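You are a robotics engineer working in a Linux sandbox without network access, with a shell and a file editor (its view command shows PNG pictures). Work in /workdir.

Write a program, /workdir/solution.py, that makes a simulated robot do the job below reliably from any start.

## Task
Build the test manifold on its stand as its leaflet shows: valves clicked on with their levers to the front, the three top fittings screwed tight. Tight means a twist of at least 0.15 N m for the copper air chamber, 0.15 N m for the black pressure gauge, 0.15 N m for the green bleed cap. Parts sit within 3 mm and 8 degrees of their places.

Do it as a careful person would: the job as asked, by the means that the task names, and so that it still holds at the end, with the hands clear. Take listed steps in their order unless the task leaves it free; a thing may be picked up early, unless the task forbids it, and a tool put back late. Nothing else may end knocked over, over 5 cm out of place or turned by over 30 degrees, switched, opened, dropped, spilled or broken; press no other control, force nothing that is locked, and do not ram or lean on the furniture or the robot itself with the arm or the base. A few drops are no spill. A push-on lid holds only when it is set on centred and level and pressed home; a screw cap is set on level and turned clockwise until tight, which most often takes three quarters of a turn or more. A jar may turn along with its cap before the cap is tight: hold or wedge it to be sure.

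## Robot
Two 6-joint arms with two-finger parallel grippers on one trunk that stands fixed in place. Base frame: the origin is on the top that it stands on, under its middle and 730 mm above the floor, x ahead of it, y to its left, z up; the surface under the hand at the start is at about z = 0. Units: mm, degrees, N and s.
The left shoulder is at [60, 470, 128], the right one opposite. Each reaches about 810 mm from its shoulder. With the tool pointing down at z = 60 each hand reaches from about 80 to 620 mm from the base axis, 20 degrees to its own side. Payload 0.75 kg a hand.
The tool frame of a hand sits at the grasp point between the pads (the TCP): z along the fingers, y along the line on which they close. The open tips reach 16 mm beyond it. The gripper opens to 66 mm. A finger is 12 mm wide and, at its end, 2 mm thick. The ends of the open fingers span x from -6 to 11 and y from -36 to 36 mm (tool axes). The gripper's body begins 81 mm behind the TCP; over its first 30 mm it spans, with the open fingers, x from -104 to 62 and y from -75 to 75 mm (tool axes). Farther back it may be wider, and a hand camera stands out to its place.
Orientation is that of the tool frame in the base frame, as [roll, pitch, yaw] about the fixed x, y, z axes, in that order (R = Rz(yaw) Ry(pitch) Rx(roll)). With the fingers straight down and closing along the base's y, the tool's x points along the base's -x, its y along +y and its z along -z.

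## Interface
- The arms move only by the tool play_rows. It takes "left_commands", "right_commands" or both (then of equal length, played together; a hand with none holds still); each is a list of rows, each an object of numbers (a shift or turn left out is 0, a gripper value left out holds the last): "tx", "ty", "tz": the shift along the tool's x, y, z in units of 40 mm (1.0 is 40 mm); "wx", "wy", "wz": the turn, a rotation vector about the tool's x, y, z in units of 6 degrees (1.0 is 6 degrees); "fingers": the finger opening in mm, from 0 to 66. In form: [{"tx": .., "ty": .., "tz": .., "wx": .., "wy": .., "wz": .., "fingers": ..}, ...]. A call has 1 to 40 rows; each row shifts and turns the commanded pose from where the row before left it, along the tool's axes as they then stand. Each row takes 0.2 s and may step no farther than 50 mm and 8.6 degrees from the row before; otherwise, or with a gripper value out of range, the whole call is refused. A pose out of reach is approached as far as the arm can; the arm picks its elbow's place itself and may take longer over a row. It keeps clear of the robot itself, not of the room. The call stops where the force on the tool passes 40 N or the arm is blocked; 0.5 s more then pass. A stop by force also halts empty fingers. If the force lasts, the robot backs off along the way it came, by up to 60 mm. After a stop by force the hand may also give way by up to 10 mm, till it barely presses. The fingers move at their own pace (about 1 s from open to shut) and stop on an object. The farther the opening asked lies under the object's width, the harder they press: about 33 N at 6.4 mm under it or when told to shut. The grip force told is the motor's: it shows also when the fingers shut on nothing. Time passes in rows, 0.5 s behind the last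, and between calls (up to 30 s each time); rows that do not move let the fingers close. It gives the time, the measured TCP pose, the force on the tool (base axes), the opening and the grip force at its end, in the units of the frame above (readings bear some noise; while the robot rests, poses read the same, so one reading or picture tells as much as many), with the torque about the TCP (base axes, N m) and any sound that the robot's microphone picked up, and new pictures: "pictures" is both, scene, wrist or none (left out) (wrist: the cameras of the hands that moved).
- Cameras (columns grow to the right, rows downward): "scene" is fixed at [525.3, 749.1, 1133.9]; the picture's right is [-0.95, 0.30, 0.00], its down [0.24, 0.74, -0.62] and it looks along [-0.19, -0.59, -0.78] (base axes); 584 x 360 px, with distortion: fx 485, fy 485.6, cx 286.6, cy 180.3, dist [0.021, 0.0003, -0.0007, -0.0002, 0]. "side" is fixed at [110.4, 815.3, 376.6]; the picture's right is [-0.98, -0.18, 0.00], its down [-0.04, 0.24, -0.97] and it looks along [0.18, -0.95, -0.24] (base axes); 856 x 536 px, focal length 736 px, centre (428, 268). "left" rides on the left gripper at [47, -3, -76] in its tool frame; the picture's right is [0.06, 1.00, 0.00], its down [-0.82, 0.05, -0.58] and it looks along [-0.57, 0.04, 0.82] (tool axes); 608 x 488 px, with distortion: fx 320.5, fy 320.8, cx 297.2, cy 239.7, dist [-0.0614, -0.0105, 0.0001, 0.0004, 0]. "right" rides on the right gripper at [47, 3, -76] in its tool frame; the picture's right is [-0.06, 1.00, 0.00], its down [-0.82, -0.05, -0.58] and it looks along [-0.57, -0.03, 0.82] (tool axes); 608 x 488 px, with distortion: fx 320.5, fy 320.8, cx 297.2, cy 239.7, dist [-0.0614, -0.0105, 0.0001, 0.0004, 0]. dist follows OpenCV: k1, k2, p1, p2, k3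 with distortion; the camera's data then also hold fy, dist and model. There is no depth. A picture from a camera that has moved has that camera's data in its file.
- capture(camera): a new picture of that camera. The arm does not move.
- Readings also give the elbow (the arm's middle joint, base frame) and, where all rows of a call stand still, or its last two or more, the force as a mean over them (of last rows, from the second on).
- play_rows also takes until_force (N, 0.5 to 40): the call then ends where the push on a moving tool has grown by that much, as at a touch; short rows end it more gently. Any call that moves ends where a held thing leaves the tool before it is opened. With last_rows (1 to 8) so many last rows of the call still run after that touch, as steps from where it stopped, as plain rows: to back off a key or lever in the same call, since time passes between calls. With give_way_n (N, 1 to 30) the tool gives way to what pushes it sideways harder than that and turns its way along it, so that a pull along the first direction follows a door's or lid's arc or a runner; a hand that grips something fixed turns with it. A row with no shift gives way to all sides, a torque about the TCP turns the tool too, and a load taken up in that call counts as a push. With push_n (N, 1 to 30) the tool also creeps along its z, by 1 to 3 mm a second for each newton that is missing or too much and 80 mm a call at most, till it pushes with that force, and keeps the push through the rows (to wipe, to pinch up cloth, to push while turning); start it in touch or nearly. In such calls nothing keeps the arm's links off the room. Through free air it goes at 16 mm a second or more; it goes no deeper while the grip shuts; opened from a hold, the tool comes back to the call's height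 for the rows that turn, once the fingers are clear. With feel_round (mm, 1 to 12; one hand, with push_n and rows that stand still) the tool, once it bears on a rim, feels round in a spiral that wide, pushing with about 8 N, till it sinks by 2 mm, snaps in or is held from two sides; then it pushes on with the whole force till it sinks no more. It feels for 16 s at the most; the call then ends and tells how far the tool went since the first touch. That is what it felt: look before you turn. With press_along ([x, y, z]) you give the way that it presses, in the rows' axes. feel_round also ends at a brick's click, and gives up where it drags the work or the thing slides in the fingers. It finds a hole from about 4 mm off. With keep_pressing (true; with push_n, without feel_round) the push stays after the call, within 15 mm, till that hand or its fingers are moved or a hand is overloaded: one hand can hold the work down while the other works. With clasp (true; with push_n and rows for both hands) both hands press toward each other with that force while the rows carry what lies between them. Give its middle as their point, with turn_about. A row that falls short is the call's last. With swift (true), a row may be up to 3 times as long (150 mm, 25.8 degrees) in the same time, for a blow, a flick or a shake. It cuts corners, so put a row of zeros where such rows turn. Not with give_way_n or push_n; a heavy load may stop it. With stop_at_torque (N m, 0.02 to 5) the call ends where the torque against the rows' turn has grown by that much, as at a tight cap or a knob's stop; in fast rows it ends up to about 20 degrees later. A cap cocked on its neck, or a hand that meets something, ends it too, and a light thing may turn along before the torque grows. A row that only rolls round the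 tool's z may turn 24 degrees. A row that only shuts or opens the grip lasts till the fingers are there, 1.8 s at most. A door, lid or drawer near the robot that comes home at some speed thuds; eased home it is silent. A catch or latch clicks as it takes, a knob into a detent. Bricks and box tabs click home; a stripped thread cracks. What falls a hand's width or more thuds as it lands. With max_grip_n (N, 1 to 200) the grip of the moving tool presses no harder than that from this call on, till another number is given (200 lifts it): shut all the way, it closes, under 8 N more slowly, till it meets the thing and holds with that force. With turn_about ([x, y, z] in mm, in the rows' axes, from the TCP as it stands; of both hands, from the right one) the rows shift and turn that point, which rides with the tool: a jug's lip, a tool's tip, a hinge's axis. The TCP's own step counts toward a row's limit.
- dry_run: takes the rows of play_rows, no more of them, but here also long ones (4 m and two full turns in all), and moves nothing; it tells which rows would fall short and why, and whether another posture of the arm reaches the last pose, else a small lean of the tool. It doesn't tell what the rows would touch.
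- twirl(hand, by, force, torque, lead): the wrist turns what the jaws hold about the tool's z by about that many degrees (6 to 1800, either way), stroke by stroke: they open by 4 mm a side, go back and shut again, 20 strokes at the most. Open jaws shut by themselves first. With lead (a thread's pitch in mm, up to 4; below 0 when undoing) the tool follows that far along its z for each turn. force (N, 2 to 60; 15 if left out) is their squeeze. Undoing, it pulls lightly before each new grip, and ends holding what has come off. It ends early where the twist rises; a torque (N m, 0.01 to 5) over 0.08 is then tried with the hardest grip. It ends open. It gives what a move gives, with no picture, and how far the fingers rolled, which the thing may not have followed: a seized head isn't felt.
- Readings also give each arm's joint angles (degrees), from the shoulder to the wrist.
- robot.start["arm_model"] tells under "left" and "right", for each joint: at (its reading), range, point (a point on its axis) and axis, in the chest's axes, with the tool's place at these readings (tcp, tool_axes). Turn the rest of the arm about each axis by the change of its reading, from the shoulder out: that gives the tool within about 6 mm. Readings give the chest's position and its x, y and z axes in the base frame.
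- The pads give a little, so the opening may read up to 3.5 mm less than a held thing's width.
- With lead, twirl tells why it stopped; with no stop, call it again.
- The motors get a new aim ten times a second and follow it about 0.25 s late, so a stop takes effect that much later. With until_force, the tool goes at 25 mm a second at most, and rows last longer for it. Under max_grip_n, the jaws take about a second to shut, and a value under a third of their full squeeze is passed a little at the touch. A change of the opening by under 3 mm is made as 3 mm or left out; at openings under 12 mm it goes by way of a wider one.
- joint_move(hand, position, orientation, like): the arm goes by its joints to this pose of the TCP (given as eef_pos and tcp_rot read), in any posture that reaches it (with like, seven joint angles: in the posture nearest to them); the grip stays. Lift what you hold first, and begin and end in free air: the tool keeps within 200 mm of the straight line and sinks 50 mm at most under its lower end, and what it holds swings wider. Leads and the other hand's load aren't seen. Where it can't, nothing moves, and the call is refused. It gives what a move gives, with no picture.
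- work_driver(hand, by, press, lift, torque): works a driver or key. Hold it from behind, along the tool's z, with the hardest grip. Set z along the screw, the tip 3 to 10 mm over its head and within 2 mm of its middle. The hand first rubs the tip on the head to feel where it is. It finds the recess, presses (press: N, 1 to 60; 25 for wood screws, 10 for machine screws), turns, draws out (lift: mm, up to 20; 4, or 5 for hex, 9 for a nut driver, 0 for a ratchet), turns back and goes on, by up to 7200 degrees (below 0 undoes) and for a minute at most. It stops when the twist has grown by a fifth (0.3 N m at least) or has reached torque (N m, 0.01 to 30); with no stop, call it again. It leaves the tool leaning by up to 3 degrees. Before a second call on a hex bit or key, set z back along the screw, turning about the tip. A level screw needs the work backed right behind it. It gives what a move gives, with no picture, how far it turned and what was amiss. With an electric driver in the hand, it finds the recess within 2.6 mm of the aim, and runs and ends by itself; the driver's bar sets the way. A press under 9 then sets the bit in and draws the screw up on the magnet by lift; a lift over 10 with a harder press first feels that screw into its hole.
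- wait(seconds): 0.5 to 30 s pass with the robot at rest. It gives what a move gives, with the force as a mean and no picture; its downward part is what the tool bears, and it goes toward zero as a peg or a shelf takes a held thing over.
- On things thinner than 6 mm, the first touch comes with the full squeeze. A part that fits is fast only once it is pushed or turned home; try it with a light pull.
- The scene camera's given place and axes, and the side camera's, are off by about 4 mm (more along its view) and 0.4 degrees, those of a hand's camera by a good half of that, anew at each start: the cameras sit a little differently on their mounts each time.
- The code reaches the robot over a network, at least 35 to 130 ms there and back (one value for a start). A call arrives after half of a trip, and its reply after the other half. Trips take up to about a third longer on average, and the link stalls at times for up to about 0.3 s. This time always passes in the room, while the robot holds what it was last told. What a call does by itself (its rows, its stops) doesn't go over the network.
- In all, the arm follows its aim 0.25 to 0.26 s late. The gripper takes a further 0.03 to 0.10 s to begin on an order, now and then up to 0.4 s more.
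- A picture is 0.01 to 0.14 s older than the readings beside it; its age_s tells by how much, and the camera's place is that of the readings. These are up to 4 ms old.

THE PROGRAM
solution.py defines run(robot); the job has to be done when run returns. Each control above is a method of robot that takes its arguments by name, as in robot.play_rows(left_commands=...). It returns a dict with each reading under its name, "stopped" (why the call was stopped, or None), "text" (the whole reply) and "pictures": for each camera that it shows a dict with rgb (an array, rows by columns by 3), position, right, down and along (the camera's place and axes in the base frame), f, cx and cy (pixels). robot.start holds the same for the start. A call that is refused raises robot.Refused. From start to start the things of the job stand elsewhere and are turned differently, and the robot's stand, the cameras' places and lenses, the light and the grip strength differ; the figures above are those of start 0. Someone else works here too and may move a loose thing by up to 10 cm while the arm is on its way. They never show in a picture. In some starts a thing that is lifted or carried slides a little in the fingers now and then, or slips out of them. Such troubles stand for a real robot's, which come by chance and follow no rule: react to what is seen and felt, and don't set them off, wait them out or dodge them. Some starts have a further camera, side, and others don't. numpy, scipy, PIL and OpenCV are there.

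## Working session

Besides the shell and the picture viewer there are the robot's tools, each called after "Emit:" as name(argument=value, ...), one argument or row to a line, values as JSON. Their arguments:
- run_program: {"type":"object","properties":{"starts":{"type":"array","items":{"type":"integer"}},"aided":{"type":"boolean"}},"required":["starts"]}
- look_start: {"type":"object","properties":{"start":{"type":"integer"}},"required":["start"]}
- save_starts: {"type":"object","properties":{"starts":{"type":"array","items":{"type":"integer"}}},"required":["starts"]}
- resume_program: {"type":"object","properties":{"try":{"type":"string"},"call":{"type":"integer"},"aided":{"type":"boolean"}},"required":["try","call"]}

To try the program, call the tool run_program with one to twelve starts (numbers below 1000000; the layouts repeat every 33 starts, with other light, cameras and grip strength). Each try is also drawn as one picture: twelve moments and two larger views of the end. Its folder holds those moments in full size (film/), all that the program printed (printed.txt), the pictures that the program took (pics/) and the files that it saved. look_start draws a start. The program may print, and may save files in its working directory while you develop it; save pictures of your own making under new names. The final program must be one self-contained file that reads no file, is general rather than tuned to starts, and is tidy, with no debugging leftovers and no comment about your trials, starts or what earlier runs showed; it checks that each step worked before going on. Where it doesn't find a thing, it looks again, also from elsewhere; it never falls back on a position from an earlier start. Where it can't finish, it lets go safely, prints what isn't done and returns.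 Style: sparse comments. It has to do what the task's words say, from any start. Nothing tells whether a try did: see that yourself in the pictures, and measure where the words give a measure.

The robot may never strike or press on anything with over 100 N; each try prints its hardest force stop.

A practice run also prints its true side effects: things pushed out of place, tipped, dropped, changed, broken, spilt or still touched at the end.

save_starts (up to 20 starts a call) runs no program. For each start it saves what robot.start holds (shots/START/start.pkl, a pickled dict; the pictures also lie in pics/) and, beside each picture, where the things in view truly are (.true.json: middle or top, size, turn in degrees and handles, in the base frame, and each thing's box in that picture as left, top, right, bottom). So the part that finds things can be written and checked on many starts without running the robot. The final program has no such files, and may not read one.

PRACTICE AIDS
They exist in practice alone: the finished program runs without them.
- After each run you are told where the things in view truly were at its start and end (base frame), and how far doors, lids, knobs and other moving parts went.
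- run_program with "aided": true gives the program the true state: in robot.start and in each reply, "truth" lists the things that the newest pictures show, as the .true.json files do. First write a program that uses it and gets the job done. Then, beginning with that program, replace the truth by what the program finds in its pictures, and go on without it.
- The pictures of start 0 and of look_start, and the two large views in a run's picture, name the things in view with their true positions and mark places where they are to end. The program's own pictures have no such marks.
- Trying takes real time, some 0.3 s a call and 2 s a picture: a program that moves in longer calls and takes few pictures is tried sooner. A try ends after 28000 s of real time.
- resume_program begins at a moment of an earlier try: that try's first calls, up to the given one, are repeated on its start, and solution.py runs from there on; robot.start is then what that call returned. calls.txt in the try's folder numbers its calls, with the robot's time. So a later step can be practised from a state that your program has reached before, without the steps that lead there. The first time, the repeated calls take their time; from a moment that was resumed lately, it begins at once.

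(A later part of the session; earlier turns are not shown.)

View /workdir/v/m.png

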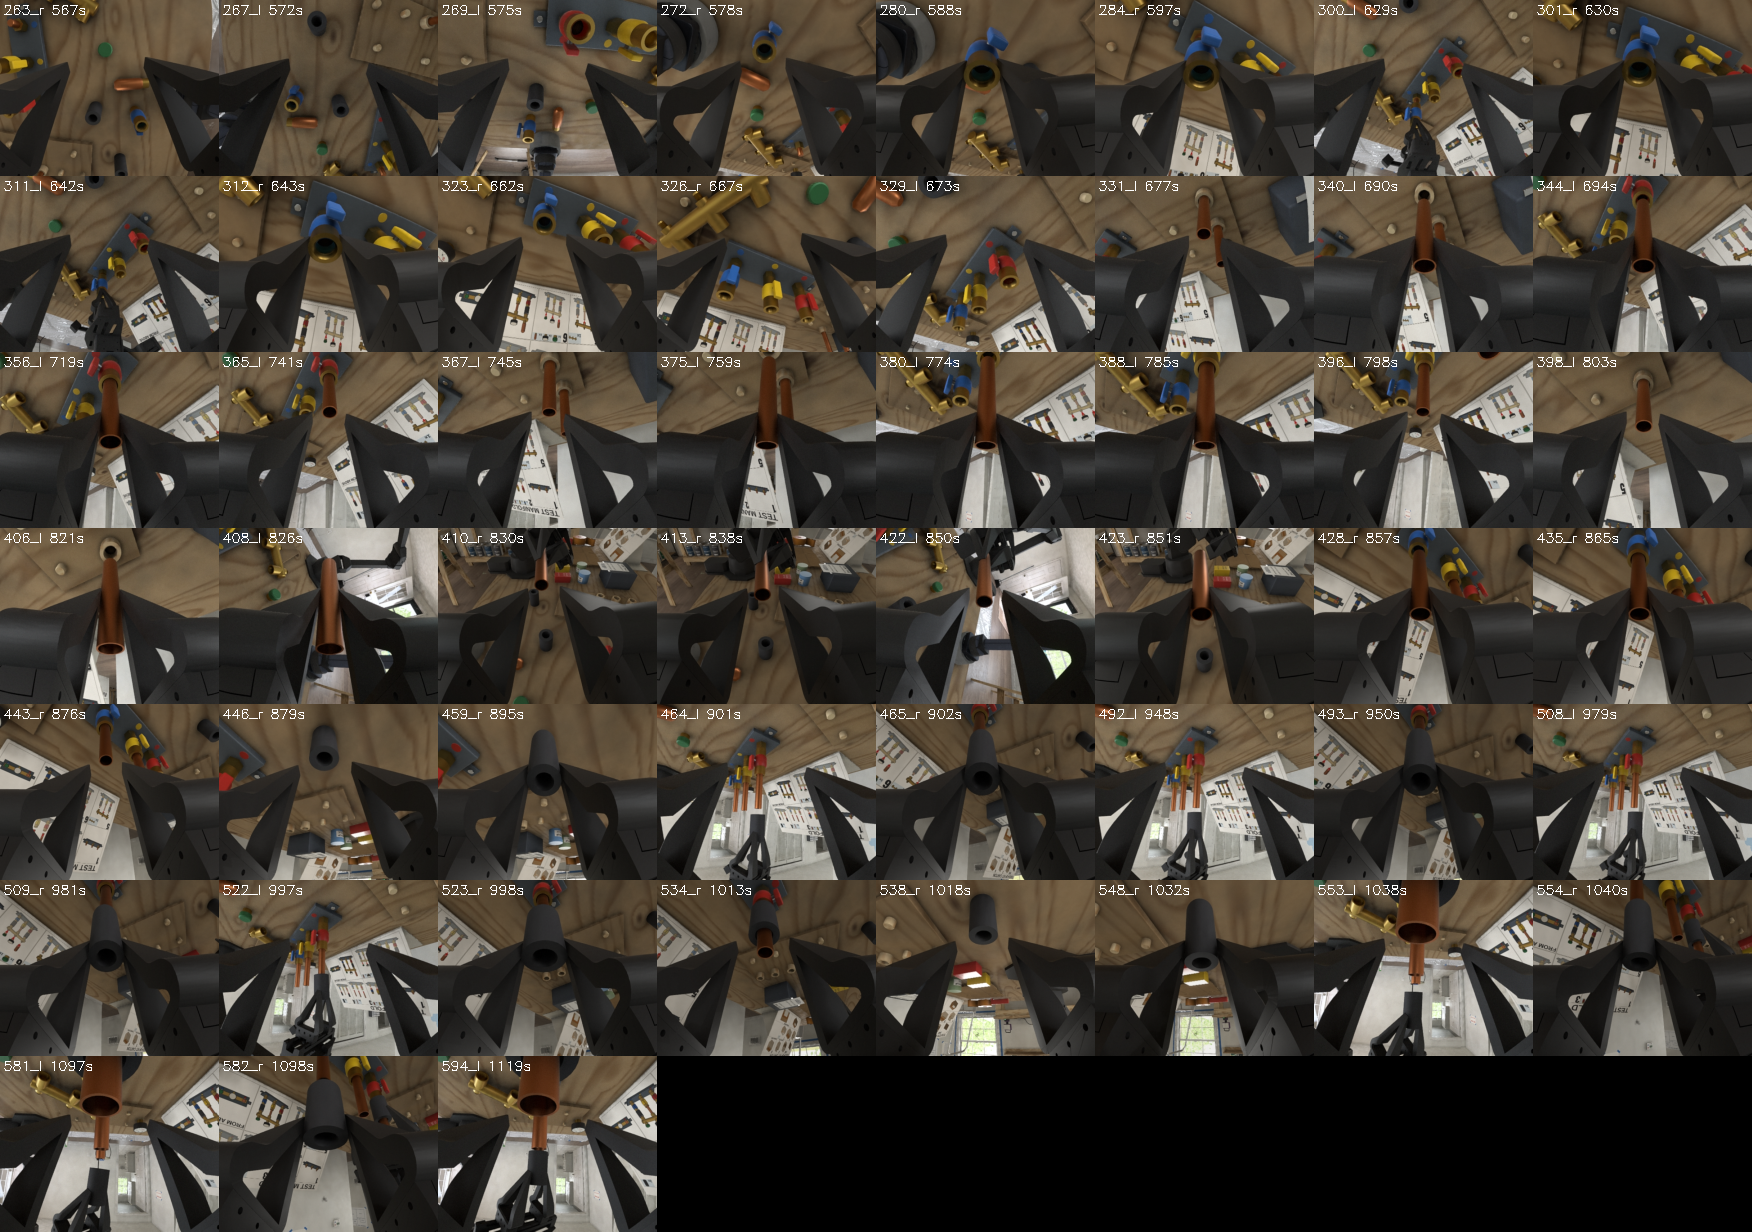

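```bash
cd /workdir; python - <<'EOF'
import cv2,glob,numpy as np
d='runs/044_start121/'
T={int(l.split()[0]):float(l.split()[1]) for l in open(d+'calls.txt')}
fs=sorted((f for f in glob.glob(d+'pics/*.png') if '/000_' not in f),key=lambda f:int(f.split('/')[-1].split('_')[0]))
ims=[]
for f in fs:
    n=int(f.split('/')[-1].split('_')[0])
    if 1115<T.get(n,0)<1330:
        im=cv2.resize(cv2.imread(f),None,fx=.45,fy=.45,interpolation=cv2.INTER_AREA);cv2.putText(im,'%s %ds'%(f.split('/')[-1][:5],T[n]),(3,14),0,.45,(255,255,255),1);ims.append(im)
while len(ims)%6: ims.append(0*ims[0])
cv2.imwrite('v/m.png',np.vstack([np.hstack(ims[i:i+6]) for i in range(0,len(ims),6)]));print(len(ims))
print([(n,T[n]) for n in range(594,650)])
EOF
cat src/i_room.py
```

```text
24
[(594, 1119.5), (595, 1130.7), (596, 1131.7), (597, 1132.5), (598, 1136.3), (599, 1137.1), (600, 1138.8), (601, 1140.0), (602, 1140.9), (603, 1146.3), (604, 1148.3), (605, 1149.1), (606, 1157.7), (607, 1158.5), (608, 1160.5), (609, 1162.7), (610, 1163.7), (611, 1165.6), (612, 1167.8), (613, 1169.0), (614, 1170.4), (615, 1171.6), (616, 1174.3), (617, 1175.1), (618, 1176.5), (619, 1182.8), (620, 1191.3), (621, 1192.1), (622, 1194.2), (623, 1195.8), (624, 1197.0), (625, 1198.2), (626, 1199.4), (627, 1200.6), (628, 1203.4), (629, 1204.2), (630, 1207.0), (631, 1207.8), (632, 1213.9), (633, 1214.7), (634, 1222.4), (635, 1226.9), (636, 1227.7), (637, 1229.7), (638, 1232.7), (639, 1235.2), (640, 1238.2), (641, 1241.2), (642, 1244.2), (643, 1245.3), (644, 1246.8), (645, 1250.0), (646, 1250.7), (647, 1255.1), (648, 1255.9), (649, 1259.4)]

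# ---------------------------------------------------------------- keeping clear

FINGER_BLOCKS = [FINGER, corners((-25, 24), (3, 26), (-75, -46))]


def hand_beads():
    """Balls that cover a hand: their middles, their radii and how they move with the opening."""
    fine, coarse = skin(FINGER, 3.5), np.vstack([skin(block, 9) for block in FINGER_BLOCKS])
    finger = np.vstack([FINGER, fine[fine[:, 2] > -14], coarse[coarse[:, 2] <= -14]])
    body = np.vstack([skin(corners(*block), 16) for block in HAND_BLOCKS])
    wrist = np.outer(np.arange(-230, -139, 22), EZ)
    radius = np.clip(-finger[:, 2] / 20, 0, 3)
    return (np.vstack([finger, finger * (1, -1, 1), body, wrist]),
            np.r_[radius, radius, [5] * len(body), [44] * len(wrist)],
            np.repeat([0.5, -0.5, 0], [len(finger), len(finger), len(body) + len(wrist)]))


BEADS, BEAD_RADII, BEAD_SLIDE = hand_beads()
FINGER_SOLIDS = {k: solid([block * (1, k, 1) for block in FINGER_BLOCKS]) for k in (1, -1)}
LINK = Shape().rod(-40, 340, 42, HIDDEN).done()
LINK_MARKS = np.linspace(0, 1, 9)[:, None]


def hand_points(gap):
    return BEADS + np.outer(BEAD_SLIDE * gap, EY)


def hand_solids(T, gap):
    return [(HAND_SCREEN, T)] + [(shape, T @ frame(None, k * gap / 2 * EY)) for k, shape in FINGER_SOLIDS.items()]


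def arm_solids(arm, q, gap):
    joints = chain(arm.side, q + arm.offsets)[2][1:4] + arm.base
    links = [(LINK, frame(rotv(swing(EZ, b - a)), a)) for a, b in zip(joints, joints[1:])]
    return hand_solids(arm.pose_at(q), gap) + links


class Room:
    """What one arm has to keep clear of."""

    def __init__(self, world, arm, without=(), beside=None):
        self.arm, mate = arm, arm.mate
        things = [t for t in world.known() if t not in without and t.holder is not arm]
        self.solids = [(t.kind.shape, t.pose) for t in things] + world.boards + world.obstacles
        self.solids += arm_solids(mate, mate.q, mate.gap) if beside is None else beside
        self.load = next((apply(t.local, t.kind.skin) for t in world.known() if t.holder is arm and t not in without),
                         np.zeros((0, 3)))

    def gaps(self, path, gap, limit=30.0):
        arm, hand = self.arm, np.vstack([hand_points(gap), self.load])
        radii = np.r_[BEAD_RADII, np.zeros(len(self.load)), [45] * 13]
        X = []
        for q in path:
            shoulder, elbow, wrist = chain(arm.side, q + arm.offsets)[2][1:4] + arm.base
            X.append(np.vstack([apply(arm.pose_at(q), hand), elbow + LINK_MARKS * (wrist - elbow),
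                                elbow + LINK_MARKS[:4] * (shoulder - elbow)]))
        X = np.array(X)
        return np.minimum(clearance(self.solids, X, radii, limit), (X[..., 2] - radii).min(1))

    def passable(self, a, b, gap, ends, margin):
        """Whether a straight joint move keeps the margin, which may shrink to that of the way's two ends."""
        n = 1 + int(np.abs((b - a) * (9, 9, 7, 4, 4, 2)).sum() / 22)
        path = a + np.outer(np.arange(1, n + 1) / n, b - a)
        tools = np.array([forward(self.arm.side, q)[:3, 3] for q in path])
        need = np.min([np.full(n, margin)] + [own + 0.1 * np.linalg.norm(tools - at, axis=1) for at, own in ends], 0) - 1
        order = np.argsort(np.arange(n) * 0.618034 % 1)
        return all((self.gaps(path[i], gap, margin + 1) >= need[i]).all() for i in np.split(order, [3, 9, 20, 40]) if len(i))

    def lifted(self, q, far):
        """A posture near q, most often higher and nearer to the shoulder."""
        arm = self.arm
        T = arm.pose_at(q)
        way = RNG.normal(0, 0.5, 3) + 0.8 * EZ - 0.3 * T[:3, 2] + 0.3 * unit(SHOULDER[arm.side] - T[:3, 3])
        found = arm.joints_for(shifted(T, way * RNG.uniform(0.3, 1) * far), 2)
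        return found if found is not None and np.abs(found - q).max() < 70 else q - RNG.uniform(0, far / 8) * EYE6[1]

    def route(self, goal, gap):
        """Stops for a free way from where the arm is to the goal, or None."""
        start = self.arm.q
        ends = [(forward(self.arm.side, q)[:3, 3], own) for q, own in zip((start, goal), self.gaps([start, goal], gap))]
        for margin, tries in ((22, 70), (12, 120), (7, 200)):
            def free(a, b):
                return self.passable(a, b, gap, ends, margin)

            if free(start, goal):
                return [goal]
            trees = [[start]], [[goal]]
            for k in range(tries):
                own, other = trees[k % 2], trees[1 - k % 2]
                stem = own[RNG.integers(len(own)) if k % 4 > 1 else 0]
                q = self.lifted(stem[-1], min(70 + 4 * k, RNG.uniform(80, 260)))
                if slack(q) > 0 and free(stem[-1], q):
                    own.append(stem + [q])
                    for limb in other[:1] + sorted(other[1:], key=lambda limb: limb[-1][1])[:3]:
                        if free(q, limb[-1]):
                            stops = (own[-1] + limb[::-1])[::1 - 2 * (k % 2)]
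                            for j in range(len(stops) - 2, 0, -1):
                                if free(stops[j - 1], stops[j + 1]):
                                    del stops[j]
                            return stops[1:]
        return None
```

View /workdir/v/m.png

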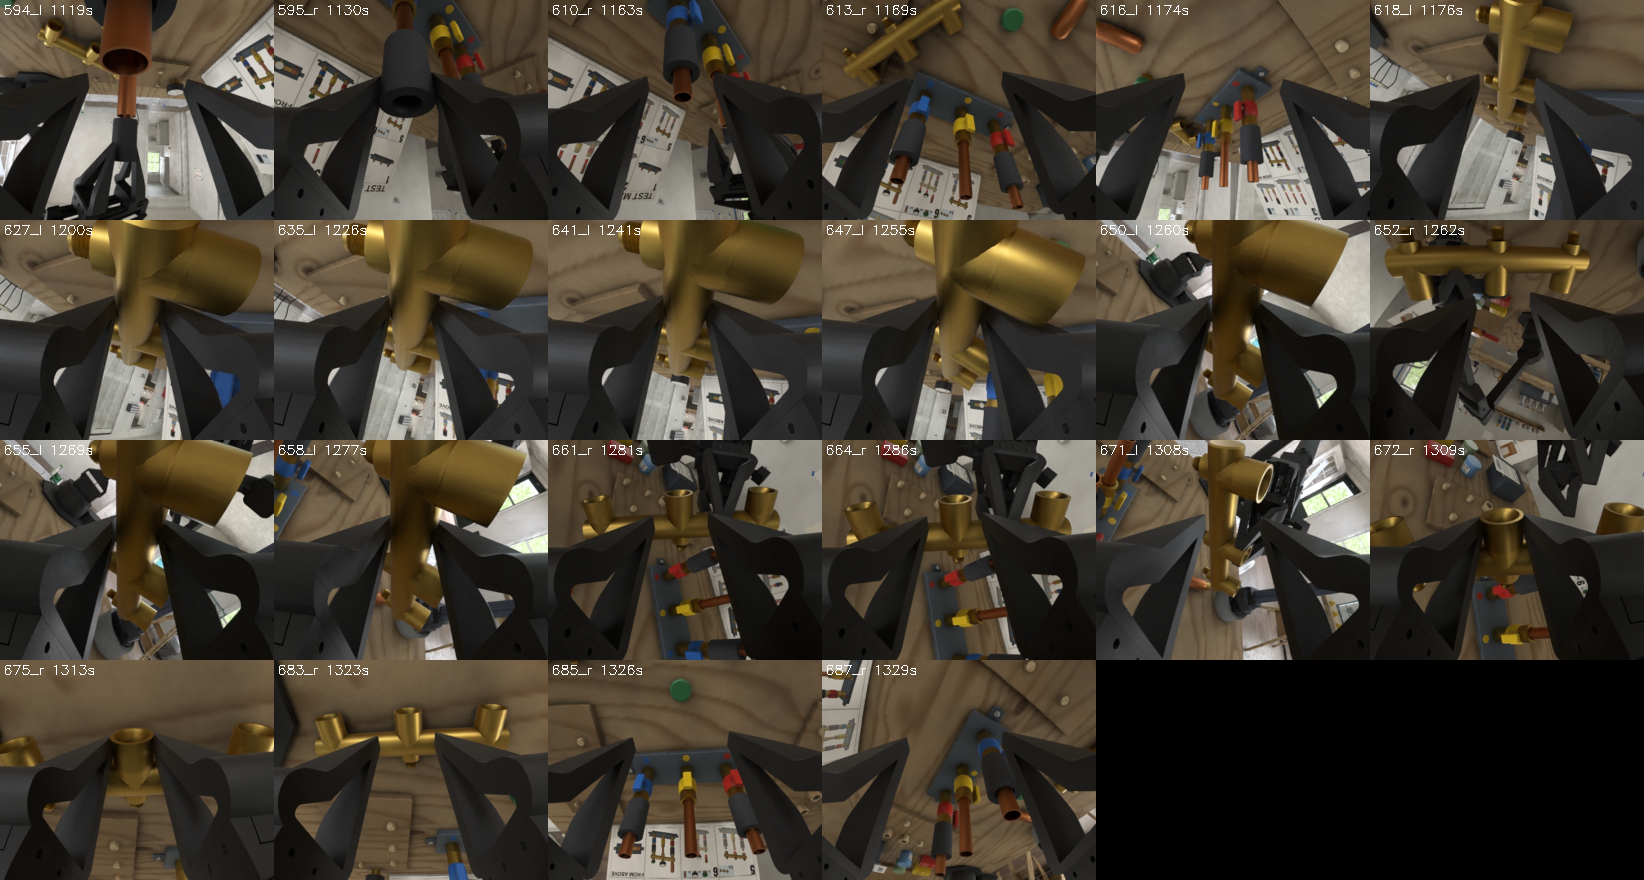

